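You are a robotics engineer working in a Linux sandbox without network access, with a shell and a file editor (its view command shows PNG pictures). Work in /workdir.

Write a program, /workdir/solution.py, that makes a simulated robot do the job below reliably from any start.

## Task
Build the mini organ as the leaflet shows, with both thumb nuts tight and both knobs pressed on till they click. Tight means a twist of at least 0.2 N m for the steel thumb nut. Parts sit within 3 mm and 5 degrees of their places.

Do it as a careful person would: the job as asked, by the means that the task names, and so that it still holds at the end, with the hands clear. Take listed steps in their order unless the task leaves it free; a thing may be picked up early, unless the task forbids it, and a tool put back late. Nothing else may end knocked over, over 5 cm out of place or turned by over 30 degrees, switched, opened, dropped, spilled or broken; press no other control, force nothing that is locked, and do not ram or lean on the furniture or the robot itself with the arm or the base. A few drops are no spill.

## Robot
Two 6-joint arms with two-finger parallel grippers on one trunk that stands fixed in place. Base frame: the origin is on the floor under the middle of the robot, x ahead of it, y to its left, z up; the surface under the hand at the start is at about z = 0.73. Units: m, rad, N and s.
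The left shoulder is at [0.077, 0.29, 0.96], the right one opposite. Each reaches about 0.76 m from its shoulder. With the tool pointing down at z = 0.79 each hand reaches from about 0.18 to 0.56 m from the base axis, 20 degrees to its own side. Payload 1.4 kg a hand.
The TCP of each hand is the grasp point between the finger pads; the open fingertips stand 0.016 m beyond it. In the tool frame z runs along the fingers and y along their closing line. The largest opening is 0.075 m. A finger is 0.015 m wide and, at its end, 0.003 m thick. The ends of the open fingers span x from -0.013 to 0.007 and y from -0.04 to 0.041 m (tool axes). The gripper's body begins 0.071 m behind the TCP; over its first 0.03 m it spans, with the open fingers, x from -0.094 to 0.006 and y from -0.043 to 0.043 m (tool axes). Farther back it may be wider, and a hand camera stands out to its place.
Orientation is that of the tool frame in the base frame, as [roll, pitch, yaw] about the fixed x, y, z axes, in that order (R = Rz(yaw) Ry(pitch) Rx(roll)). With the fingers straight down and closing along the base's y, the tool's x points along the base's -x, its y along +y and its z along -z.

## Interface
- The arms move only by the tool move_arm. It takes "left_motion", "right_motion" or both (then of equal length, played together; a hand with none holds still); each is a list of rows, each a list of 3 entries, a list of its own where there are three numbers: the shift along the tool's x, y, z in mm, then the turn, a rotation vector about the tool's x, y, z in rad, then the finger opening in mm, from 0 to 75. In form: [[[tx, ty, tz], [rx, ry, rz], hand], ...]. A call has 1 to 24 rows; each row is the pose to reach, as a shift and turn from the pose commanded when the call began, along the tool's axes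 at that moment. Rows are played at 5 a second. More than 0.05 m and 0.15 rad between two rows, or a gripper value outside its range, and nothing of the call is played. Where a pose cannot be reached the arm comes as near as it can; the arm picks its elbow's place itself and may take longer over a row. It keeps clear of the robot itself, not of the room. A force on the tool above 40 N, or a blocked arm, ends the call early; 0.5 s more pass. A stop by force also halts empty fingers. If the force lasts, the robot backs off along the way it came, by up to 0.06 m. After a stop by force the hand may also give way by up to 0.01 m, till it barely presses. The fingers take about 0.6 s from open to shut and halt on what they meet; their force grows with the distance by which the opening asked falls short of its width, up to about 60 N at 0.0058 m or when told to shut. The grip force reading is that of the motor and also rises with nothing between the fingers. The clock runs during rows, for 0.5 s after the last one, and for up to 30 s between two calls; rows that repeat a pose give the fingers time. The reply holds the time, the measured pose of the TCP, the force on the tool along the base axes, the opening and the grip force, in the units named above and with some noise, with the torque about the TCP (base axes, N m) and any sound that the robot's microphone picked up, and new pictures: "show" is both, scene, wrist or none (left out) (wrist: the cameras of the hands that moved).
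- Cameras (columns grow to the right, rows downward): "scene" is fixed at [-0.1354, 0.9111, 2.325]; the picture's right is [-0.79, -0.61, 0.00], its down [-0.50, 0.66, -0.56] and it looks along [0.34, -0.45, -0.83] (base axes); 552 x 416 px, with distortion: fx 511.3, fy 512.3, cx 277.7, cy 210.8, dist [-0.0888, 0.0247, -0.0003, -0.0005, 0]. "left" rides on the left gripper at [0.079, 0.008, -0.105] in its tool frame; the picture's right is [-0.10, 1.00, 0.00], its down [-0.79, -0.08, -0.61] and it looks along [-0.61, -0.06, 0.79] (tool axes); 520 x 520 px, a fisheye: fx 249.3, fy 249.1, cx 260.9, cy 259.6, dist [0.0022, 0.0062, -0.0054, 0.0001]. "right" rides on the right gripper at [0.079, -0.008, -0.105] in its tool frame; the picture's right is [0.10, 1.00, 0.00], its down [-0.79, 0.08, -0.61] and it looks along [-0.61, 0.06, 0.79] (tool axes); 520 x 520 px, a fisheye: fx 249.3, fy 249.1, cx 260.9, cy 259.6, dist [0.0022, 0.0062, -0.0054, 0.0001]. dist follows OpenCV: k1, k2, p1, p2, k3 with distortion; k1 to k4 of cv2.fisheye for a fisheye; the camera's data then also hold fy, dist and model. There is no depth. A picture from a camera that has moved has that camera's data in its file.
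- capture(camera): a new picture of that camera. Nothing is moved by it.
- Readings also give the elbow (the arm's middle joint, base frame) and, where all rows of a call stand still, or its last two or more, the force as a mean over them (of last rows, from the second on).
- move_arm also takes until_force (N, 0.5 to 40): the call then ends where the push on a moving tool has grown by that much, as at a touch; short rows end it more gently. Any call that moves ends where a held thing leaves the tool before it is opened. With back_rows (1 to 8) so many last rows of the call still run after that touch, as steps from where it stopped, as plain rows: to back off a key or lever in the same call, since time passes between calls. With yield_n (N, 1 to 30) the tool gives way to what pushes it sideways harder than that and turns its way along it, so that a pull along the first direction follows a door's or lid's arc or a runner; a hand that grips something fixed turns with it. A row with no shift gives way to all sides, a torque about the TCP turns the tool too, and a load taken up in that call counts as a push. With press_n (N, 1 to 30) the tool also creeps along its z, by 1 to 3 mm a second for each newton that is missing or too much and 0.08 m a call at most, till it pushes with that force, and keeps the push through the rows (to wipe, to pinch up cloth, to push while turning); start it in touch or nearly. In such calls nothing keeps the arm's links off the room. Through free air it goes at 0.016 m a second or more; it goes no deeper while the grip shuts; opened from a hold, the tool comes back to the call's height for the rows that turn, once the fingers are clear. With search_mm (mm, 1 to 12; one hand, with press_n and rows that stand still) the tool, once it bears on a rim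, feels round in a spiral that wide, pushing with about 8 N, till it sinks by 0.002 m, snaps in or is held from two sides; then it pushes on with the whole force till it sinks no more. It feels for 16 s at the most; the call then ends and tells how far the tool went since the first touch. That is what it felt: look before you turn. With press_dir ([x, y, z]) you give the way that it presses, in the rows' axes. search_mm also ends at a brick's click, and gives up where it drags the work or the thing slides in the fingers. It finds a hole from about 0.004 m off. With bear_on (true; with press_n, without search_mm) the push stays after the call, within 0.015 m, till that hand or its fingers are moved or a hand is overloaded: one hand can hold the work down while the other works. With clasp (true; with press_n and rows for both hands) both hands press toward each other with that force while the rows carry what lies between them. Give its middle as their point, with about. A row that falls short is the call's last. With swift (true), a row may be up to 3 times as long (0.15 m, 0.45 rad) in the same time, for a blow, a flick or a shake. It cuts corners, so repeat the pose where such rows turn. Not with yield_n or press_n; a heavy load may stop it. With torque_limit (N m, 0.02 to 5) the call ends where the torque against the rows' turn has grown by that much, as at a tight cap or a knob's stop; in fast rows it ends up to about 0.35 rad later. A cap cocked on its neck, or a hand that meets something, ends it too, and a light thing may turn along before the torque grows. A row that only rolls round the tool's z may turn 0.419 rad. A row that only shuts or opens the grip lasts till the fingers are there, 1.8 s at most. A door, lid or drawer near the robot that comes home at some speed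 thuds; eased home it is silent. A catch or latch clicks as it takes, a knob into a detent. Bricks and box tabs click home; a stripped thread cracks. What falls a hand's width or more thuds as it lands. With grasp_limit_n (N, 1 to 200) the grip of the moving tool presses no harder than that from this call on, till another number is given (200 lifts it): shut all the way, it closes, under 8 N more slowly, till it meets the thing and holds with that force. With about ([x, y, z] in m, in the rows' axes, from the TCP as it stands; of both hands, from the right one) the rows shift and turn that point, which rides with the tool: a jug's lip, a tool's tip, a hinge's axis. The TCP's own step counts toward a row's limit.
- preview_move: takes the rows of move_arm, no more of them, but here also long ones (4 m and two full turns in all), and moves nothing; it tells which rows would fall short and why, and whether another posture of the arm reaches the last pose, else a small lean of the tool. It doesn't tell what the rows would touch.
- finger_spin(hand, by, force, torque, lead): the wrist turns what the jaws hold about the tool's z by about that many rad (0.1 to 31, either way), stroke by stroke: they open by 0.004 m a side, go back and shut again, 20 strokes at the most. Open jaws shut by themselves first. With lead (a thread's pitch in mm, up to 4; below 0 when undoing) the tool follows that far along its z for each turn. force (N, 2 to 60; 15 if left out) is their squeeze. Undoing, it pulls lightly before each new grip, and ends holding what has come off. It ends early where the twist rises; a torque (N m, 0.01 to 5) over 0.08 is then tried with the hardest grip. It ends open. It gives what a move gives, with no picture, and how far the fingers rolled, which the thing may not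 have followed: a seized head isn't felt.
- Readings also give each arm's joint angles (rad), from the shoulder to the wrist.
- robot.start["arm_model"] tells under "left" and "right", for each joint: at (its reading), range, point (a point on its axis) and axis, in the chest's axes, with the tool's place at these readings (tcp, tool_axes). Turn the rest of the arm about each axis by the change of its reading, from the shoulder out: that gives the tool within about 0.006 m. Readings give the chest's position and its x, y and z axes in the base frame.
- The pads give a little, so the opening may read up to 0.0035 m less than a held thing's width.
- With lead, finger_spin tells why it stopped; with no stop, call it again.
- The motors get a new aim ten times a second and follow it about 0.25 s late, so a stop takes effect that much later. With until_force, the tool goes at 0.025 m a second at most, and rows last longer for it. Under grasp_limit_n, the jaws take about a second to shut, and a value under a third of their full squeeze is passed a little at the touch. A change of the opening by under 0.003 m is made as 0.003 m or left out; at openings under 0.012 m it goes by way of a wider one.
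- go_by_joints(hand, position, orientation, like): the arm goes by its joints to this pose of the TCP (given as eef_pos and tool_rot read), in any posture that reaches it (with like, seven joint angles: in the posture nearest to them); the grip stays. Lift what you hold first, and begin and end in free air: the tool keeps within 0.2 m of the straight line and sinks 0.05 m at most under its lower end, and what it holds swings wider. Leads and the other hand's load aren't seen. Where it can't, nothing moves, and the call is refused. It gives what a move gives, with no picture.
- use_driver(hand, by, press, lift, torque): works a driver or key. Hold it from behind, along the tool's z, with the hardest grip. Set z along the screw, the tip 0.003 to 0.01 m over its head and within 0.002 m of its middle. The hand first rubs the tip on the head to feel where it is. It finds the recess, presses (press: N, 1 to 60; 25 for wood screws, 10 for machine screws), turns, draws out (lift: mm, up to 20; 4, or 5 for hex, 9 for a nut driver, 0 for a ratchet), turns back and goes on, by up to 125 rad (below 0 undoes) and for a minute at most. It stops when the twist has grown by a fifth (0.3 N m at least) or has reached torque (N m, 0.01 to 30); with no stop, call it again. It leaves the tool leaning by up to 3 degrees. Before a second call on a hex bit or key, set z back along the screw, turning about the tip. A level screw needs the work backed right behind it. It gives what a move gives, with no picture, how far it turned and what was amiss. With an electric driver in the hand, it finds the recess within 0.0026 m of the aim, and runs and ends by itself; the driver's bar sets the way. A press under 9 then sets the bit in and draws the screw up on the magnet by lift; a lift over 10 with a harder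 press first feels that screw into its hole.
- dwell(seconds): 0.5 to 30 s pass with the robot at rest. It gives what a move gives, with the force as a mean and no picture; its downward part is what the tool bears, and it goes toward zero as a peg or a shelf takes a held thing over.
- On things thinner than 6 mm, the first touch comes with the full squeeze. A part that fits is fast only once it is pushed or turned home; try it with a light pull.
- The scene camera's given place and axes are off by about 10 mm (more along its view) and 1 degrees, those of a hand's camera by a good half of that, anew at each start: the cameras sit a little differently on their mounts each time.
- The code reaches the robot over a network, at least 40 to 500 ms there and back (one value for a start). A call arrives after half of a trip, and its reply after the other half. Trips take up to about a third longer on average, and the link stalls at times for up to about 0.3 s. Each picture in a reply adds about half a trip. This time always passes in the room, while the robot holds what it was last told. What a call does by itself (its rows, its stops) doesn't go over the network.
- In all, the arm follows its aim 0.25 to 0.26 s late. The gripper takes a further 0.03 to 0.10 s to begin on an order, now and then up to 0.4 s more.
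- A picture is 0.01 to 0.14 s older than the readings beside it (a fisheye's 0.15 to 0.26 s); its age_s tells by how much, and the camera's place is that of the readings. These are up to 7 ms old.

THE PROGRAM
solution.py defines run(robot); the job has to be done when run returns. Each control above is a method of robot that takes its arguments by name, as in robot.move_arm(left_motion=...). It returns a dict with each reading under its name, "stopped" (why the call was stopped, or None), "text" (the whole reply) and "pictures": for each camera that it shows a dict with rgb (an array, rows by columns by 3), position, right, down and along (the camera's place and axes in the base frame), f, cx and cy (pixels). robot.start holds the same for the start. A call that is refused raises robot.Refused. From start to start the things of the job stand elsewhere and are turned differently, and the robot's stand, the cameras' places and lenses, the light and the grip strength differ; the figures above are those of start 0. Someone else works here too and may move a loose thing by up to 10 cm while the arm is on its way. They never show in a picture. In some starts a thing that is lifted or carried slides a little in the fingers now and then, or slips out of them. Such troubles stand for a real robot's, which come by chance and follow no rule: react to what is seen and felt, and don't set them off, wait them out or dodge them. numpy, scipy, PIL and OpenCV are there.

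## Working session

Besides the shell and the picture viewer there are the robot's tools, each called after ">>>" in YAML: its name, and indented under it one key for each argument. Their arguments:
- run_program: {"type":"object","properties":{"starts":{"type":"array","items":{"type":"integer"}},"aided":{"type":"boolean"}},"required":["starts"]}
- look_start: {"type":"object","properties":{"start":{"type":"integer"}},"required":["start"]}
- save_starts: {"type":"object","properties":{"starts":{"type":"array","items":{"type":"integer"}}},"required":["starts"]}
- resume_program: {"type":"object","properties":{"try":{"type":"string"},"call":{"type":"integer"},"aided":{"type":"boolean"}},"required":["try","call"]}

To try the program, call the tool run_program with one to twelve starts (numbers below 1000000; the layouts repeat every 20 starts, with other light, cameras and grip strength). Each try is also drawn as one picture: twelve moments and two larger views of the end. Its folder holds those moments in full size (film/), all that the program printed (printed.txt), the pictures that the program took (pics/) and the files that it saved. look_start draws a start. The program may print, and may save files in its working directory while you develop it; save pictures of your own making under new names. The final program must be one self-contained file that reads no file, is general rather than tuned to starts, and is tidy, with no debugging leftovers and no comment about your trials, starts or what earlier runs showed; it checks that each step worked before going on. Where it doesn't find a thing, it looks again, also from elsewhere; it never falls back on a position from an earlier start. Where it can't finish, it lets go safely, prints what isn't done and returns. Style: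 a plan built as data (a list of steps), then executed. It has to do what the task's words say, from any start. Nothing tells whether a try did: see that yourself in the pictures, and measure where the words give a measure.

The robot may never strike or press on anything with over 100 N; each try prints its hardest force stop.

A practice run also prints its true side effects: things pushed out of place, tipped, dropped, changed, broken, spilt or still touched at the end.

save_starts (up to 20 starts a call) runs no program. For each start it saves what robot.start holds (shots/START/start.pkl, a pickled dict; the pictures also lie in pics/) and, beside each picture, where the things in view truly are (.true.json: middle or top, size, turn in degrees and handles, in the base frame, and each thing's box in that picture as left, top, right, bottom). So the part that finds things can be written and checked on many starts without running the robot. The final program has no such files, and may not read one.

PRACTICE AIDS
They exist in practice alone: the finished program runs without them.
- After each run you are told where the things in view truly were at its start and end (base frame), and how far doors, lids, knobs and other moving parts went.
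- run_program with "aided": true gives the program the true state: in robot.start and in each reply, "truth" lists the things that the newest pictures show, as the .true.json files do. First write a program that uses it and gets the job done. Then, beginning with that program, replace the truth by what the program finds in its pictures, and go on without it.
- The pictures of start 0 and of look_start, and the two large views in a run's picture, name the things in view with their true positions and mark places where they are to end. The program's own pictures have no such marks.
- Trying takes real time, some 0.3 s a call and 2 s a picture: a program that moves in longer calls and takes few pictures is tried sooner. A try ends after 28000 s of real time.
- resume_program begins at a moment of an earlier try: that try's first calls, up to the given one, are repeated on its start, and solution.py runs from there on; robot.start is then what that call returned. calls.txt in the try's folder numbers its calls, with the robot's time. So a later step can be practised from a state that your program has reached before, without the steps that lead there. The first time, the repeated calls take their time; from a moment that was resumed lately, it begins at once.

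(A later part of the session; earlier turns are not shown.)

```bash
cd /workdir; wc -l src/* dev/*.py; cat src/00_head* src/10_* src/20_*
```

```text
    15 src/00_head.py
   200 src/10_geometry.py
   112 src/20_things.py
   265 src/30_view.py
   206 src/40_belief.py
   325 src/50_scene.py
   171 src/60_motion.py
   242 src/70_grasps.py
    66 src/80_worker.py
   126 src/85_handling.py
   220 src/88_building.py
    42 dev/ba0.py
    42 dev/cal0.py
    32 dev/cal1.py
    33 dev/cal2.py
    40 dev/cal3.py
    23 dev/cam.py
    30 dev/col.py
    53 dev/core.py
    79 dev/dims.py
   344 dev/e1.py
     8 dev/ed.py
    56 dev/exlib.py
    19 dev/f1.py
     7 dev/f2.py
    23 dev/f3.py
    11 dev/f4.py
    12 dev/f5.py
    25 dev/fing.py
    56 dev/fing2.py
    79 dev/fitcase.py
    61 dev/fitcase2.py
    11 dev/lg.py
    34 dev/mock.py
    12 dev/mont.py
    18 dev/nut.py
    23 dev/p1.py
    24 dev/p2.py
    57 dev/rec.py
    42 dev/t1.py
    26 dev/t2.py
     8 dev/t3.py
    36 dev/t4.py
    14 dev/t5.py
    21 dev/t6.py
    12 dev/t7.py
    12 dev/t8.py
    11 dev/txt.py
    31 dev/v.py
     3 dev/x1.py
    30 dev/x2.py
    12 dev/x3.py
  3460 total
"""Builds the mini organ with two arms, guided by the cameras on the hands.

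All lengths are millimetres and all angles radians. The frame of the case, which every fitted part
shares, has x away from the player, y to the left and z up.
"""
import itertools
from collections import Counter, namedtuple
from functools import lru_cache

import cv2
import numpy as np
from scipy.linalg import block_diag
from scipy.spatial import ConvexHull
from scipy.spatial.transform import Rotation

# ---------------------------------------------------------------- poses (4 x 4 matrices, millimetres)

DEG = np.pi / 180
UP = np.array([0., 0., 1.])


def rot(vector):
    return cv2.Rodrigues(np.array(vector, float))[0]


def rotvec(matrix):
    return Rotation.from_matrix(matrix[:3, :3]).as_rotvec()


def pose(place=(0, 0, 0), axes=None):
    out = np.eye(4)
    out[:3, 3] = place
    if axes is not None:
        out[:3, :3] = axes[:3, :3]
    return out


def shift(x=0., y=0., z=0.):
    return pose((x, y, z))


def turn(x=0., y=0., z=0.):
    return pose(axes=rot((x, y, z)))


def inverse(frame):
    return pose(-frame[:3, :3].T @ frame[:3, 3], frame[:3, :3].T)


def apply(frame, points):
    return np.asarray(points, float) @ frame[:3, :3].T + frame[:3, 3]


def nudged(frame, step):
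    """The frame after a shift and turn (six numbers) along its own axes."""
    return frame @ pose(step[:3], rot(step[3:]))


def offset(frame, other):
    """The shift and turn, along the frame's own axes, that lead to the other frame."""
    between = inverse(frame) @ other
    return np.r_[between[:3, 3], rotvec(between)]


def blend(frame, other, share):
    return nudged(frame, offset(frame, other) * share)


def unit(vectors):
    vectors = np.asarray(vectors, float)
    return vectors / (np.linalg.norm(vectors, axis=-1, keepdims=True) + 1e-12)


def length(vector):
    return float(np.linalg.norm(vector))


def wrapped(angle):
    return (angle + np.pi) % (2 * np.pi) - np.pi


def heading(frame):
    return float(np.arctan2(frame[1, 0], frame[0, 0]))


def lean(frame):
    return float(np.arccos(np.clip(frame[2, 2], -1, 1)))


def flat(x, y, z, yaw):
    return shift(x, y, z) @ turn(z=yaw)


def pointing(yaw, pitch):
    """The tool's axes with its fingers down, leaning forward by the pitch, and its camera looking along the yaw."""
    return turn(z=yaw) @ turn(y=np.pi - pitch)


def carrier(frame):
    """The 6 x 6 matrix that takes a small shift and turn from the frame's axes to the outer ones."""
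    axes = frame[:3, :3]
    return np.block([[axes, np.cross(frame[:3, 3], axes.T).T], [np.zeros((3, 3)), axes]])


def spread(shifts, turns):
    """Standard deviations of a pose, given in millimetres and degrees."""
    return np.r_[np.broadcast_to(shifts, 3), np.broadcast_to(turns, 3) * DEG]


# ---------------------------------------------------------------- shapes

class Solid:
    """A convex piece of a thing: its planes, and its edges with the normals on both sides."""

    def __init__(self, corners, paint, traced=True):
        self.corners = np.array(corners, float)
        self.paint, self.traced = paint, traced
        hull = ConvexHull(self.corners)
        self.planes = np.unique(np.round(hull.equations, 5), axis=0)
        self.edges = []
        for i, others in enumerate(hull.neighbors):
            for j in others[others > i]:
                first, second = hull.equations[i, :3], hull.equations[j, :3]
                if first @ second < 0.9999:
                    ends = sorted(set(hull.simplices[i]) & set(hull.simplices[j]))
                    self.edges.append((*self.corners[ends], first, second))

    def distance(self, points):
        """How far the points lie outside, at least; below zero inside."""
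        return (self.planes[:, :3] @ points.T + self.planes[:, 3:]).max(0)

    def entry(self, eye, points, swell):
        """The share of the way from the eye to each point at which the swollen solid is met."""
        at_eye = self.planes[:, :3] @ eye + self.planes[:, 3] - swell
        rate = self.planes[:, :3] @ (points - eye).T + 1e-12
        share = -at_eye[:, None] / rate
        enter = np.where(rate < 0, share, 0).max(0)
        leave = np.where(rate > 0, share, np.inf).min(0)
        return np.where(enter < leave, enter, np.inf)

    def edge_samples(self, spacing):
        """Rows of a point on an edge, the edge's direction and the two normals."""
        start, end, first, second = np.array(self.edges).transpose(1, 0, 2)
        counts = np.round(np.linalg.norm(end - start, axis=1) / spacing).clip(1).astype(int)
        edge = np.repeat(np.arange(len(counts)), counts)
        share = np.concatenate([(np.arange(count) + 0.5) / count for count in counts])[:, None]
        return np.c_[start[edge] + share * (end - start)[edge], unit(end - start)[edge], first[edge], second[edge]]


def box(xs, ys, zs, paint, traced=True):
    return Solid(list(itertools.product(xs, ys, zs)), paint, traced)


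def post(x, y, rings, paint, sides=20, traced=True):
    """An upright round solid, given by rings of (height, radius)."""
    angles = np.arange(sides) * 2 * np.pi / sides
    wider = 1 + (np.pi / sides) ** 2 / 3
    return Solid([(x + wider * r * np.cos(a), y + wider * r * np.sin(a), z)
                  for z, r in rings for a in angles], paint, traced)


def hole(x, y, z, radius):
    """The mouth of a hole in a top face."""
    return post(x, y, [(z - 0.4, radius), (z + 0.01, radius)], 'hole', 8)


class Shape:
    """A thing made of convex solids, with sample points along its edges."""

    def __init__(self, solids, spacing=3.):
        self.solids = solids
        self.corners = np.vstack([solid.corners for solid in solids])
        self.low, self.high = self.corners.min(0), self.corners.max(0)
        self.middle, self.radius = (self.low + self.high) / 2, length(self.high - self.low) / 2
        self.bounds = box(*zip(self.low, self.high), None)
        self.paints = np.array([solid.paint for solid in solids] + ['air'], object)
        samples = [self.creases(solid, solid.edge_samples(spacing)) for solid in solids]
        self.owner = np.repeat(np.arange(len(solids)), [len(rows) for rows in samples])
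        self.points, self.along, self.first, self.second = np.split(np.vstack(samples), 4, axis=1)
        self.traced = np.array([solid.traced for solid in solids])[self.owner]
        self.sharp = (self.first * self.second).sum(1) < 0.75

    def creases(self, solid, rows):
        """The rows without those where another solid of the same paint carries a face on beyond the edge."""
        for other in self.solids:
            if other is not solid and other.paint == solid.paint:
                for side in (0.2, -0.2):
                    rows = rows[other.distance(rows[:, :3] + side * unit(rows[:, 6:9] - rows[:, 9:])) > 0]
        return rows

    def distance(self, points):
        return np.min([solid.distance(points) for solid in self.solids], axis=0)

    def entries(self, eye, points, swell=0.):
        return np.array([solid.entry(eye, points, swell) for solid in self.solids])

    def hides(self, eye, points, swell):
        hidden = self.bounds.entry(eye, points, swell) < 1
        if hidden.any():
            hidden[hidden] = self.entries(eye, points[hidden], swell).min(0) < 1
        return hidden

    def paints_seen(self, eye, points):
        """The paint that each line of sight meets first, or 'air'."""
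        entries = self.entries(eye, points)
        return self.paints[np.where(np.isfinite(entries.min(0)), entries.argmin(0), -1)]

    def edges_seen(self, eye):
        """The numbers of the samples that show from the eye."""
        sight = eye - self.points
        one, two = (sight * self.first).sum(1) > 0, (sight * self.second).sum(1) > 0
        index = np.flatnonzero(self.traced & ((one != two) | (one & two & self.sharp)))
        return index[~self.hides(eye, self.points[index], -0.1)]


# ---------------------------------------------------------------- the things of the job

MAT_TOP, MAT_THICKNESS = 738., 8.
FINGER_TIP = 16.
KEY_PITCH = 23.5
WHITE_PLACES = [82.25 - KEY_PITCH * number for number in range(8)]
BLACK_PLACES = [70.5, 47., 0., -23.5, -47.]
STUD_X, STUD_Y = 61.2, 106.
SHAFT_X, SHAFT_Y = 72., 35.

# How far the tail of each white key is cut back on the left and on the right.
TAIL_CUTS = {'C/F key': (0, 5.7), 'D/G/A key': (5.7, 5.7), 'E/B key': (5.7, 0), 'high C key': (0, 0)}


def case_shape():
    across = (-94.5, 94.5)
    solids = [box((-92, 92), across, (4.5, 12), 'orange'), box((37, 51), across, (12, 20), 'felt'),
              box((-92, -86), across, (12, 24), 'red'), box((86, 92), across, (12, 42.6), None),
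              box((-70, 70), (-90, 90), (0, 4.5), None, False)]
    for side in (1, -1):
        cheek = (side * 94.5, side * 117.7)
        solids += [box((31, 92), cheek, (4.5, 42.8), 'brown'), box((-91.8, 31), cheek, (4.5, 34.5), 'brown'),
                   post(STUD_X, side * STUD_Y, [(42.8, 2.8), (62, 2.8)], None, 8),
                   post(SHAFT_X, side * 66, [(12, 5), (15, 5)], None, 8)]
        solids += [box((x - 1.5, x + 1.5), (side * 70.4, side * 94.5), (12, 15), None) for x in (-38.3, -19.7)]
    return Shape(solids, 4.)


def pin_rows():
    return [box((x - 1.7, x + 1.7), ys, (12, top), None) for x, ys, top in ((44, (-84, 84), 41), (-10, (-49, 72), 30), (-66, (-84, 84), 30))]


def white_key_shape(left, right):
    return Shape([box((-70, -25.2), (-11.15, 11.15), (0, 16), 'white'),
                  box((-25.2, 70), (right - 11.15, 11.15 - left), (0, 16), 'white'), hole(58.1, 0, 16, 2.05)])


def black_key_shape():
    cap = [(x, y, z) for x, z in ((-46.5, 16), (20.5, 16), (-41.1, 26.8), (20.5, 26.8)) for y in (5.1, -5.1)]
    return Shape([box((-46.5, 46.5), (-5.1, 5.1), (0, 16), 'black'), Solid(cap, 'black'), hole(34.7, 0, 16, 2)], 2.)


def board_shape():
    solids = [box((-11, 11), (-75, 75), (0, 1.3), 'green'), box((-6.8, 6.8), (-11.9, 11.9), (1.3, 14), 'black')]
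    for y in (SHAFT_Y, -SHAFT_Y):
        solids += [box((-8, 8), (y - 8, y + 8), (1.3, 23), None), post(0, y, [(23, 2.9), (49.5, 2.9)], None, 8)]
    return Shape(solids)


def cover_shape():
    holes = [hole(x, side * y, 12, radius) for x, y, radius in ((0, STUD_Y, 3.3), (11, SHAFT_Y, 4.1)) for side in (1, -1)]
    return Shape([box((-29.2, 29.3), (-117.8, 117.8), (0, 12), 'red')] + holes, 4.)


def nut_shape():
    """Only its top is traced, since its flanks mirror whatever lies around."""
    return Shape([post(0, 0, [(0, 6), (3, 6)], None, 8, False), post(0, 0, [(3, 12), (13.95, 12)], None, 16, False),
                  post(0, 0, [(13.95, 12.1), (14, 12.1)], 'grey', 32), hole(0, 0, 14, 3.05)])


def finger_solids(gap, tip):
    """Both fingers in the tool's frame, from levels of z, the range of x and the range of y beyond the gap."""
    levels = ((tip, 6.5, -5.6, -0.1, 2.65), (-12.5, 6, -28.4, 0.7, 7.4), (-53, 6.1, -66.4, 3.45, 23.8), (-62.3, 6.1, -66.4, 3.45, 23.8))
    return [Solid([(x, sign * (gap / 2 + y), level[0]) for level in pair for x in level[1:3] for y in level[3:]], 'finger')
            for sign in (1, -1) for pair in zip(levels, levels[1:])]


@lru_cache(maxsize=None)
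def finger_shape(gap, side):
    """What a hand's camera sees of that hand: the fingers and the rack that drives one of them."""
    return Shape(finger_solids(gap, 13) + [box((-30, 6.1), (side * (gap / 2 - 33.5), side * (gap / 2 + 24)), (-74, -63), None, False),
                                           box((-70, -22), (-46, 46), (-103, -63), None, False)], 2.)


@lru_cache(maxsize=None)
def gripper_shape(gap):
    """All of a hand that could run into something: fingers, body and camera."""
    return Shape(finger_solids(gap, FINGER_TIP) + [box((-95, 7), (-50, 50), (-150, -63), None),
                                                   box((58, 100), (-28, 28), (-128, -88), None)], 4.)


SHAPES = {
    'case': case_shape(),
    'board': board_shape(),
    'strip': Shape([box((-6.9, 6.9), (-92.5, 92.5), (0, 6), 'blue')]),
    **{kind: white_key_shape(*cuts) for kind, cuts in TAIL_CUTS.items()},
    'black key': black_key_shape(),
    'cover': cover_shape(),
    'nut': nut_shape(),
    'knob': Shape([post(0, 0, [(0, 10.75), (15.8, 10.75)], 'white', 32), post(0, 0, [(15.4, 7.7), (15.81, 7.7)], 'grey')]),
}
OBSTACLES = {**SHAPES, 'case': Shape(SHAPES['case'].solids + pin_rows(), 4.)}
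WHITE_KEYS = tuple(TAIL_CUTS)
ROUND = ('nut', 'knob')

PARTS = Counter({'board': 1, 'strip': 1, 'C/F key': 2, 'D/G/A key': 3, 'E/B key': 2, 'high C key': 1, 'black key': 5,
                 'cover': 1, 'nut': 2, 'knob': 2})

# How things are first noticed: the kinds that look alike, a paint, the heights at which it shows, the x and y
# ranges that it fills, how far outside of these the ground should show, and how much of it.
Patch = namedtuple('Patch', 'kinds paint heights xs ys margin ground')
PATCHES = [
    Patch(('case',), 'orange', (12,), (-84, 35), (-92, 92), 35, 0),
    Patch(('cover',), 'red', (2, 12), (-28, 28), (-116, 116), 8, 0.4),
    Patch(WHITE_KEYS, 'pale', (5, 16), (-68, 68), (-4, 4), 13, 0.55),
    Patch(('strip',), 'blue', (6,), (-5, 5), (-90, 90), 9, 0.5),
    Patch(('board',), 'green', (1,), (-9, 9), (-73, 73), 7, 0.4),
    Patch(('black key',), 'black', (22,), (-44, 44), (-3, 3), 10, 0.5),
    Patch(ROUND, 'pale', (12,), (-6, 6), (-6, 6), 12, 0.65),
]
```

```bash
cd /workdir; cat src/30_* src/40_*
```

```text
# ---------------------------------------------------------------- pictures

# Each paint: the two ends of its range of tints (log of red and of blue over green, less the mat's), the
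# width of that range, and its lowest and highest brightness (log, less that of the mat nearby).
PAINTS = {
    'mat': ((0, 0), (0.02, 0.01), 0.035, -0.4, 0.5),
    'table': ((0.27, -0.1), (0.38, -0.18), 0.035, -1., 1.),
    'seam': ((0.1, -0.03), (0.22, -0.08), 0.035, -1., 0.4),
    'brown': ((0.45, -0.04), (0.54, -0.17), 0.035, -1.5, 0.5),
    'orange': ((0.6, -0.27), (0.65, -0.48), 0.045, -1.5, 0.7),
    'felt': ((0.6, 0.1), (0.75, 0.1), 0.06, -1.5, 0.5),
    'red': ((0.9, 0.08), (1.35, 0.03), 0.08, -1.5, 0.3),
    'green': ((-0.22, -0.15), (-0.6, -0.35), 0.05, -1., 0.5),
    'blue': ((0.1, 0.27), (0.14, 0.24), 0.035, -0.4, 1.),
    'white': ((0.19, 0.02), (0.26, 0.08), 0.035, 0., 1.5),
    'steel': ((0.2, 0.15), (0.23, 0.18), 0.035, 0., 1.5),
    'black': ((0.1, 0.07), (0.26, 0.18), 0.04, -2., -0.1),
}
PICTURE_RIM = 272


class Balance:
    """A camera's colour cast, as the tint of the mat in the picture that has shown most of it."""

    def __init__(self):
        self.tint, self.share = np.float32([-0.22, -0.15]), 0.01

    def correct(self, red, blue):
        tints, tint = np.c_[red[::4, ::4].ravel(), blue[::4, ::4].ravel()], self.tint
        for width in (0.12, 0.08, 0.05):
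            near = np.linalg.norm(tints - tint, axis=1) < width
            tint = np.median(tints[near], axis=0) if near.any() else tint
        if near.mean() > self.share and tint[0] < -0.14:
            self.tint, self.share = tint, near.mean()
        return red - self.tint[0], blue - self.tint[1]


class View:
    """One picture of a hand's fisheye camera, with its edges and the chance of each paint at each pixel."""

    def __init__(self, picture, balance):
        self.lens, self.balance = picture, balance
        rgb = picture['rgb'].astype(np.float32)
        self.grey = rgb.mean(2)
        smooth = cv2.GaussianBlur(2.5 * rgb - 1.5 * self.grey[..., None], (0, 0), 0.6)
        self.slopes = [cv2.Sobel(smooth, -1, *order, scale=1 / 8) for order in ((1, 0), (0, 1))]
        self.grain = float(np.median(np.linalg.norm(self.slopes[0][40:300:3, 100:420:3], axis=2)))
        self.chances = self.paint_chances(cv2.GaussianBlur(rgb, (0, 0), 1.) + 8)

    def paint_chances(self, rgb):
        red, green, blue = cv2.split(np.log(rgb))
        red, blue = self.balance.correct(red - green, blue - green)
        mat = (red ** 2 + blue ** 2 < 0.07 ** 2) & (rgb[..., 1] > 30)
        usual = np.median(green[mat][::7]) if mat.mean() > 0.015 else np.float32(4.3)
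        sums = cv2.resize(np.dstack([mat * (green - usual), mat]), None, fx=1 / 8, fy=1 / 8, interpolation=cv2.INTER_AREA)
        sums = cv2.GaussianBlur(sums, (0, 0), 2.5)
        bright = green - usual - cv2.resize(sums[..., 0] / (sums[..., 1] + 0.02), green.shape[::-1])
        noise = (0.6 * self.grain / rgb[..., 1]) ** 2
        chances = {}
        for paint, ((red0, blue0), (red1, blue1), width, darkest, brightest) in PAINTS.items():
            u, v, du, dv = red - red0, blue - blue0, red1 - red0, blue1 - blue0
            share = ((u * du + v * dv) / (du * du + dv * dv)).clip(0, 1)
            away = ((u - share * du) ** 2 + (v - share * dv) ** 2) / (width ** 2 + noise)
            away += ((bright - bright.clip(darkest, brightest)) / 0.2) ** 2
            chances[paint] = np.square(np.square(1 / (1 + away / 8)))
        total = sum(chances.values()) + 0.02
        chances = {paint: chance / total for paint, chance in chances.items()}
        chances['grey'] = chances['black'] + chances['steel'] + chances['white']
        chances['finger'] = chances['grey'] * (green < usual + 0.15)
        chances['black'] += chances['steel'] * (bright < 0.25) + chances['mat'] * (-2 * bright - 0.3).clip(0, 0.6)
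        chances['felt'] += chances['red']
        chances['pale'] = chances['white'] * (bright > 0.3) + chances['steel'] * (bright > -0.1)
        chances['white'] += chances['steel'] * (bright > 0.45)
        chances['ground'] = chances['mat'] + chances['seam'] + chances['table'] + chances['brown']
        chances['brown'] += (chances['orange'] + chances['table']) / 2
        return chances

    def project(self, points):
        """The pixels of points that are given in the camera's frame."""
        off_axis = np.hypot(points[..., 0], points[..., 1]) + 1e-9
        angle = np.arctan2(off_axis, points[..., 2]).clip(0, 1.6)
        scale = angle * np.polyval([*self.lens['dist'][::-1], 1], angle * angle) / off_axis
        return np.stack([self.lens['cx'] + self.lens['f'] * scale * points[..., 0],
                         self.lens['cy'] + self.lens['fy'] * scale * points[..., 1]], -1)

    def holds(self, pixels):
        inside = ((pixels > 4) & (pixels < np.array(self.grey.shape[::-1]) - 5)).all(-1)
        return inside & (np.linalg.norm(pixels - (self.lens['cx'], self.lens['cy']), axis=-1) < PICTURE_RIM)

    @staticmethod
    def read(image, pixels, method=cv2.INTER_LINEAR):
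        """The image's values at a table of pixels."""
        return cv2.remap(image, pixels.astype(np.float32), None, method)

    def edges_near(self, pixels, normals, reach):
        """For each search line, where edges cross it and how clear they are (0 to 1), at every half pixel."""
        steps = np.arange(-reach - 0.5, reach + 0.6, 0.5)
        lines = pixels[:, None] + normals[:, None] * steps[:, None]
        along_u, along_v = (self.read(slope, lines, cv2.INTER_CUBIC) for slope in self.slopes)
        u, v = normals.T[:, :, None, None].astype(np.float32)
        across = np.linalg.norm(along_u * u + along_v * v, axis=2)
        askew = np.linalg.norm(along_u * v - along_v * u, axis=2)[:, 1:-1]
        before, here, after = across[:, :-2], across[:, 1:-1], across[:, 2:]
        strength = (here - askew - self.grain).clip(0) * ((here > before) & (here >= after))
        clear = strength / (strength + 1 + self.grain) * np.sqrt(here / (here.max(1, keepdims=True) + 1e-6))
        places = steps[1:-1] + (0.25 * (before - after) / np.minimum(before - 2 * here + after, -1e-6)).clip(-0.5, 0.5)
        return places, clear


class Match:
    """A shape laid over a picture and moved till it fits. Poses are given in the camera's frame.

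    `doubt` is the covariance of the expected pose, and `covers` lists the shapes and poses that may hide it.
    """

    MOST_SAMPLES = 400

    def __init__(self, view, shape, expected, doubt, covers):
        self.view, self.shape, self.expected, self.doubt = view, shape, expected, doubt
        sight = unit(apply(expected, shape.middle))
        self.covers = [(other, inverse(frame)) for other, frame in covers
                       if length(np.cross(apply(frame, other.middle), sight)) < shape.radius + other.radius]
        self.pose, self.firmness = expected, np.linalg.inv(doubt)
        self.random = np.random.default_rng(0)
        self.edges = self.paint = self.clear = self.holes = 0.
        self.information = np.zeros((6, 6))
        self.pick_samples()

    @property
    def eye(self):
        return inverse(self.pose)[:3, 3]

    @property
    def step(self):
        return offset(self.expected, self.pose)

    @property
    def surprise(self):
        return float(np.sqrt(self.step @ self.firmness @ self.step))

    @property
    def score(self):
        return self.edges + 0.5 * self.paint + 0.5 * self.clear + 0.15 * self.holes

    @property
    def detail(self):
        """How good a view this is: near, steep and unhindered."""
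        return self.shown ** 2 * np.sqrt(abs(unit(self.eye)[2])) / max(length(self.eye), 170)

    @property
    def ends(self):
        """How well the worse end of a long shape was found."""
        across, place = abs(self.shape.along[self.index, 0]) < 0.5, self.shape.points[self.index, 0] / self.shape.high[0]
        return min(self.hits[end].sum() / (end.sum() + 1) for end in (across & (place > 0.8), across & (place < -0.8)))

    def in_sight(self, points):
        points = apply(self.pose, points)
        seen = self.view.holds(self.view.project(points))
        for shape, back in self.covers:
            seen[seen] = ~shape.hides(back[:3, 3], apply(back, points[seen]), 0.5)
        return seen

    def pick_samples(self):
        index = self.shape.edges_seen(self.eye)
        seen = self.in_sight(self.shape.points[index])
        self.shown, self.index = seen.mean(), index[seen]
        if len(self.index) > self.MOST_SAMPLES:
            self.index = self.index[np.linspace(0, len(self.index) - 1, self.MOST_SAMPLES).astype(int)]
        self.visible = len(self.index) >= 16 and self.shown > 0.12

    def motion(self, points):
        """The pixels of the points, and how these move with each of the six numbers of the pose."""
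        seen = apply(self.pose, points)
        pixels = self.view.project(seen)
        shifts = (self.view.project(seen[:, None] + 0.01 * self.pose[:3, :3].T) - pixels[:, None]).transpose(0, 2, 1) / 0.01
        return pixels, np.concatenate([shifts, np.cross(points[:, None], shifts)], axis=2)

    def search_lines(self):
        pixels, motion = self.motion(self.shape.points[self.index])
        along = unit(np.einsum('nij,nj->ni', motion[..., :3], self.shape.along[self.index]))
        normals = along[:, ::-1] * (-1, 1)
        return pixels, normals, np.einsum('ni,nij->nj', normals, motion)

    def probes(self, nearest, farthest):
        """Points so many pixels to both sides of the edges: (points, paint, whether it should show there)."""
        points = self.shape.points[self.index]
        sight = points - self.eye
        aside = unit(np.cross(sight, self.shape.along[self.index])) * np.linalg.norm(sight, axis=1)[:, None]
        aside *= self.random.uniform(nearest, farthest, (len(points), 1)) / self.view.lens['f']
        points = np.vstack([points + aside, points - aside])
        met = self.shape.paints_seen(self.eye, points)
        paints = np.where(met == 'air', np.tile(self.shape.paints[self.shape.owner[self.index]], 2), met)
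        keep = np.array([paint in self.view.chances for paint in paints]) & self.in_sight(points)
        return points[keep], paints[keep], met[keep] != 'air'

    def agreement(self, pixels, paints, inside):
        """How well each probe agrees with the picture, for a table of pixels with a column for each."""
        chance = np.zeros(pixels.shape[:2], np.float32)
        for paint in set(paints):
            chance[:, paints == paint] = self.view.read(self.view.chances[paint], pixels[:, paints == paint])
        return np.where(inside, chance, 1 - chance)

    def fit_paint(self, blur, share):
        """A random search for the pose at which the paints agree best."""
        points, paints, inside = self.probes(1, min(2 + blur, 8))
        if len(points) < 12:
            return
        few = self.random.permutation(len(points))[:150]
        pixels, motion = self.motion(points[few])
        start = self.step
        mean, doubt = np.zeros(6), self.doubt * 1.5 * share
        for _ in range(4 + int(np.log2(blur))):
            steps = self.random.multivariate_normal(mean, doubt, 250, method='cholesky')
            moved = pixels + (steps @ motion.reshape(-1, 6).T).reshape(len(steps), -1, 2)
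            score = self.agreement(moved, paints[few], inside[few]).mean(1)
            score -= 0.002 * ((start + steps) @ self.firmness * (start + steps)).sum(1)
            best = steps[np.argsort(score)[-20:]]
            mean, doubt = best[-8:].mean(0), 0.85 * np.cov(best.T) + 0.15 * doubt
        self.pose = nudged(self.pose, mean)
        self.pick_samples()

    def fit_edges(self, reach):
        """Moves the shape onto the edges that lie within so many pixels."""
        pixels, normals, motion = self.search_lines()
        places, clear = self.view.edges_near(pixels, normals, reach)
        rows, start, step = np.arange(len(pixels)), self.step, np.zeros(6)
        for width in reach * np.array([0.6, 0.45, 0.35, 0.3]):
            weights = clear / (1 + ((places - (motion @ step)[:, None]) / width) ** 2) ** 2
            best = weights.argmax(1)
            weighted = motion.T * weights[rows, best] * min(1, 40 / len(rows)) / (width / 2) ** 2
            self.information = weighted @ motion
            step = np.linalg.solve(self.information + self.firmness, weighted @ places[rows, best] - self.firmness @ start)
        self.hits = ((clear / 0.5).clip(0, 1) * np.exp(-(places - (motion @ step)[:, None]) ** 2 / 1.3)).max(1)
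        self.edges = float(self.hits.mean())
        self.pose = nudged(self.pose, step)

    def hole_darkness(self):
        """How plainly (0 to 1) the holes are darker than their rims; a half if none is in sight."""
        found = []
        for solid in self.shape.solids:
            middle = solid.corners.mean(0)
            if solid.paint == 'hole' and unit(self.eye - middle)[2] > 0.2 and self.in_sight([middle])[0]:
                points = np.vstack([middle, middle + 1.8 * (solid.corners - middle)])
                greys = self.view.read(self.view.grey, self.view.project(apply(self.pose, points))[None])[0]
                found.append(np.clip(4 - 4 * greys[0] / (np.median(greys[1:]) + 1), 0, 1))
        return np.mean(found) if found else 0.5

    def fit(self):
        if self.visible:
            motion = self.search_lines()[2]
            blur = float(np.sqrt(np.percentile((motion @ self.doubt * motion).sum(1), 90)))
            for share, least in ((1, 1.5), (0.6, 12), (0.4, 16)):
                if blur > least and self.visible:
                    self.fit_paint(blur * share, share)
        if self.visible:
            for reach in (5, 3, 2, 2):
                self.fit_edges(reach)
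            points, paints, inside = self.probes(1.5, 4)
            if inside.any():
                agreed = self.agreement(self.view.project(apply(self.pose, points))[None], paints, inside)[0]
                self.paint, self.clear = agreed[inside].mean(), agreed[~inside].sum() / max(1, (~inside).sum())
            self.holes = self.hole_darkness()
        return self


# ---------------------------------------------------------------- the arms' joints

class Chain:
    """The six joints of one arm: a yaw, three pitches, a sideways tilt and a roll."""

    USED = [0, 1, 3, 4, 5, 6]

    def __init__(self, start, name):
        model = start['arm_model'][name]
        chest = pose(np.array(start['chest position']) * 1000, Rotation.from_matrix(np.array(start['chest axes']).T).as_matrix())
        self.home = np.array(model['at'])[self.USED]
        self.limits = np.array(model['range'])[self.USED]
        self.points = apply(chest, np.array(model['point'])[self.USED] * 1000)
        self.axes = unit(np.array(model['axis'])[self.USED] @ chest[:3, :3].T)
        self.tool = chest @ pose(np.array(model['tcp']) * 1000, Rotation.from_matrix(np.array(model['tool_axes']).T).as_matrix())
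        self.centre = self.points[5] + self.axes[5] * ((self.points[4] - self.points[5]) @ self.axes[5])

    def forward(self, joints):
        """The tool's pose, and for each joint a point on its axis and the axis."""
        frame, points, axes = np.eye(4), [], []
        for point, axis, angle in zip(self.points, self.axes, joints - self.home):
            points.append(apply(frame, point))
            axes.append(frame[:3, :3] @ axis)
            turned = rot(axis * angle)
            frame = frame @ pose(point - turned @ point, turned)
        return frame @ self.tool, np.array(points), np.array(axes)

    def solve(self, tools):
        """The joint angles for a stack of tool poses, with the elbow up, or straight if they are too far."""
        def angle_about(axis, start, end):
            return np.arctan2(np.cross(start, end) @ axis, (start * end).sum(-1) - (start @ axis) * (end @ axis))

        def turned(axis, angles, vectors):
            return Rotation.from_rotvec(np.outer(angles, axis)).apply(vectors)

        moves = np.reshape(tools, (-1, 4, 4)) @ inverse(self.tool)
        base, shoulder, elbow, wrist, centre = *self.points[:4], self.centre
        yaw, pitch, _, _, tilt, roll = self.axes
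        centres = moves[:, :3, :3] @ centre + moves[:, :3, 3]
        swing = angle_about(yaw, centre - base, centres - base)
        rolls = turned(yaw, -swing, moves[:, :3, :3] @ roll)
        tilts = unit(np.cross(pitch, rolls)) * np.sign(np.cross(pitch, roll) @ tilt)
        bend = angle_about(pitch, tilt, tilts)
        span = turned(yaw, -swing, centres - base) + base - turned(pitch, bend, centre - wrist) - shoulder
        upper, lower = elbow - shoulder, wrist - elbow
        cosine = ((span * span).sum(1) - upper @ upper - lower @ lower) / (2 * length(upper) * length(lower))
        folded = angle_about(pitch, upper, lower)
        fold = np.sign(folded) * np.arccos(cosine.clip(-1, 1)) - folded
        lift = angle_about(pitch, upper + turned(pitch, fold, lower), span)
        sway = angle_about(tilt, roll, turned(pitch, -bend, rolls))
        twist = angle_about(roll, np.einsum('nji,nj->ni', moves[:, :3, :3], turned(yaw, swing, tilts)), tilt)
        return wrapped(self.home + np.c_[swing, lift, fold, bend - lift - fold, sway, twist])


# ---------------------------------------------------------------- what is known, and how well

class Belief:
    """A Kalman filter over the errors of both arms and the poses of all things."""

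    def __init__(self):
        self.doubt, self.members = np.zeros((0, 0)), []

    def enrol(self, member, deviations):
        member.slot = slice(len(self.doubt), len(self.doubt) + len(deviations))
        self.doubt = block_diag(self.doubt, np.diag(deviations ** 2))
        self.members.append(member)

    def dismiss(self, member):
        size = member.slot.stop - member.slot.start
        self.doubt = np.delete(np.delete(self.doubt, member.slot, 0), member.slot, 1)
        for later in self.members[self.members.index(member) + 1:]:
            later.slot = slice(later.slot.start - size, later.slot.stop - size)
        self.members.remove(member)

    def loosen(self, member, deviations, kept=1.):
        """Adds doubt to a member, and keeps only a share of what was known about it."""
        self.doubt[:, member.slot] *= kept
        self.doubt.T[:, member.slot] *= kept
        self.doubt[member.slot, member.slot] += np.diag(deviations ** 2)

    def widened(self, member, columns):
        matrix = np.zeros((6, len(self.doubt)))
        matrix[:, member.slot] = columns
        return matrix

    def learn(self, link, match, noise):
        """Takes in a match; the link tells how its pose depends on all the errors."""
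        doubt = link @ self.doubt @ link.T + noise
        firmness = np.linalg.inv(doubt)
        left = np.linalg.inv(firmness + match.information)
        gain = self.doubt @ link.T @ firmness
        self.update(gain @ left @ (match.firmness + match.information) @ match.step, gain @ (doubt - left) @ gain.T)

    def observe(self, link, surplus, deviations):
        """Takes in that some linked figures are greater than believed by a surplus."""
        gain = self.doubt @ link.T @ np.linalg.inv(link @ self.doubt @ link.T + np.diag(deviations ** 2))
        self.update(gain @ surplus, gain @ link @ self.doubt)

    def update(self, steps, relief):
        self.doubt = (self.doubt - relief + (self.doubt - relief).T) / 2
        for member in self.members:
            member.correct(steps[member.slot])


class Thing:
    """A thing of the job. Its pose is kept in the frame of what carries it: a hand, the case or nothing."""

    def __init__(self, belief, kind, frame, deviations):
        self.belief, self.kind, self.local, self.parent = belief, kind, frame, None
        self.best_view, self.failed_grasps = 0., []
        belief.enrol(self, deviations)

    @property
    def shape(self):
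        return SHAPES[self.kind]

    @property
    def pose(self):
        return self.parent.pose @ self.local if self.parent else self.local

    def correct(self, step):
        self.local = nudged(self.local, step)

    def sway(self):
        """How its pose in the room depends on all the errors."""
        return self.belief.widened(self, carrier(self.pose)) + (self.parent.sway() if self.parent else 0)

    def pass_to(self, parent, local, deviations):
        self.parent, self.local = parent, local
        self.belief.loosen(self, deviations, 0.)


class Hand:
    """Where a hand and its camera truly are: the readings, corrected by what the pictures have taught."""

    BASE, ZERO, SAG, GEAR, LASH, PLAY, FLANGE, MOUNT = (slice(6 * n, 6 * n + 6) for n in range(8))
    ERRORS = np.r_[spread((20, 2, 2), (0.1, 0.8, 0.35)), np.array([0.3, 0.6, 0.5, 2.6, 1.4, 2.1]) * DEG,
                   np.array([0.01, 0.3, 1.1, 0.9, 0.5, 0.2]) * DEG, np.full(6, 0.002), np.full(6, 0.1 * DEG),
                   np.full(6, 0.1 * DEG), spread((0.7, 0.7, 2), 0.4), spread((3.5, 3.5, 6.5), 0.5)]

    def __init__(self, belief, start, name):
        self.belief, self.name, self.side = belief, name, 1 if name == 'left' else -1
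        self.chain, self.balance, self.finger_views = Chain(start, name), Balance(), 0
        self.errors = np.zeros(len(self.ERRORS))
        belief.enrol(self, self.ERRORS)
        self.joints, self.slack = self.chain.home, np.zeros(6)
        self.take_readings(start)
        belief.observe((carrier(inverse(self.pose)) @ self.sway())[:3], np.zeros(3), np.array([2., 4., 4.]))
        picture = start['pictures'][name]
        axes = Rotation.from_matrix(np.array([picture['right'], picture['down'], picture['along']]).T).as_matrix()
        self.given_mount = inverse(self.reading) @ pose(np.array(picture['position']) * 1000, axes)

    def take_readings(self, reply):
        axes = Rotation.from_euler('xyz', reply[self.name + '_tool_rot']).as_matrix()
        self.reading = pose(np.array(reply[self.name + '_eef_pos']) * 1000, axes)
        self.gap = reply[self.name + '_finger_gap'] * 1000
        joints = np.array(reply[self.name + '_joint angles'])[Chain.USED]
        self.slack = (self.slack + (joints - self.joints) / (0.15 * DEG)).clip(-1, 1)
        kept = np.ones(len(self.errors))
        kept[self.PLAY] = np.exp(-length(joints - self.joints) / 0.3 - 0.05)
        self.errors *= kept
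        self.belief.loosen(self, self.ERRORS * np.sqrt(1 - kept ** 2), kept)
        self.joints = joints
        self.correct(0)

    def bending(self, joints):
        """What each kind of joint error adds to the joint angles, for each unit of it."""
        tool, points, axes = self.chain.forward(joints)
        masses = np.vstack([points[2:4], apply(tool, (-44, 0, -110))])
        weights = np.array([[1, 1, 1], [0.4, 0.3, 0.5], [0, 0.4, 0.7], [0, 0, 2], [0, 0, 2], [0, 0, 2]])
        load = (np.cross(axes[:, None], masses - points[:, None])[..., 2] * weights).sum(1) / 300
        return np.array([np.ones(6), load, joints - self.chain.home, self.slack, np.ones(6)])

    def joint_errors(self, joints):
        return (self.bending(joints) * self.errors[self.ZERO.start:self.PLAY.stop].reshape(-1, 6)).sum(0)

    def corrected(self, reading, joints):
        """The true pose of the tool for a reading."""
        bent = self.chain.forward(joints + self.joint_errors(joints))[0] @ inverse(self.chain.forward(joints)[0])
        return nudged(nudged(np.eye(4), self.errors[self.BASE]) @ bent @ reading, self.errors[self.FLANGE])

    def correct(self, step):
        self.errors += step
        self.pose = self.corrected(self.reading, self.joints)

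    @property
    def mount(self):
        return nudged(self.given_mount, self.errors[self.MOUNT])

    @property
    def camera(self):
        return self.pose @ self.mount

    def sway(self):
        """How the tool's pose in the room depends on all the errors."""
        _, points, axes = self.chain.forward(self.joints)
        twists = np.c_[np.cross(points, axes), axes].T
        columns = [np.eye(6), *(twists * row for row in self.bending(self.joints)), carrier(self.pose), np.zeros((6, 6))]
        return self.belief.widened(self, np.hstack(columns))

    def camera_sway(self):
        columns = np.zeros((6, len(self.errors)))
        columns[:, self.MOUNT] = carrier(self.camera)
        return self.sway() + self.belief.widened(self, columns)
```

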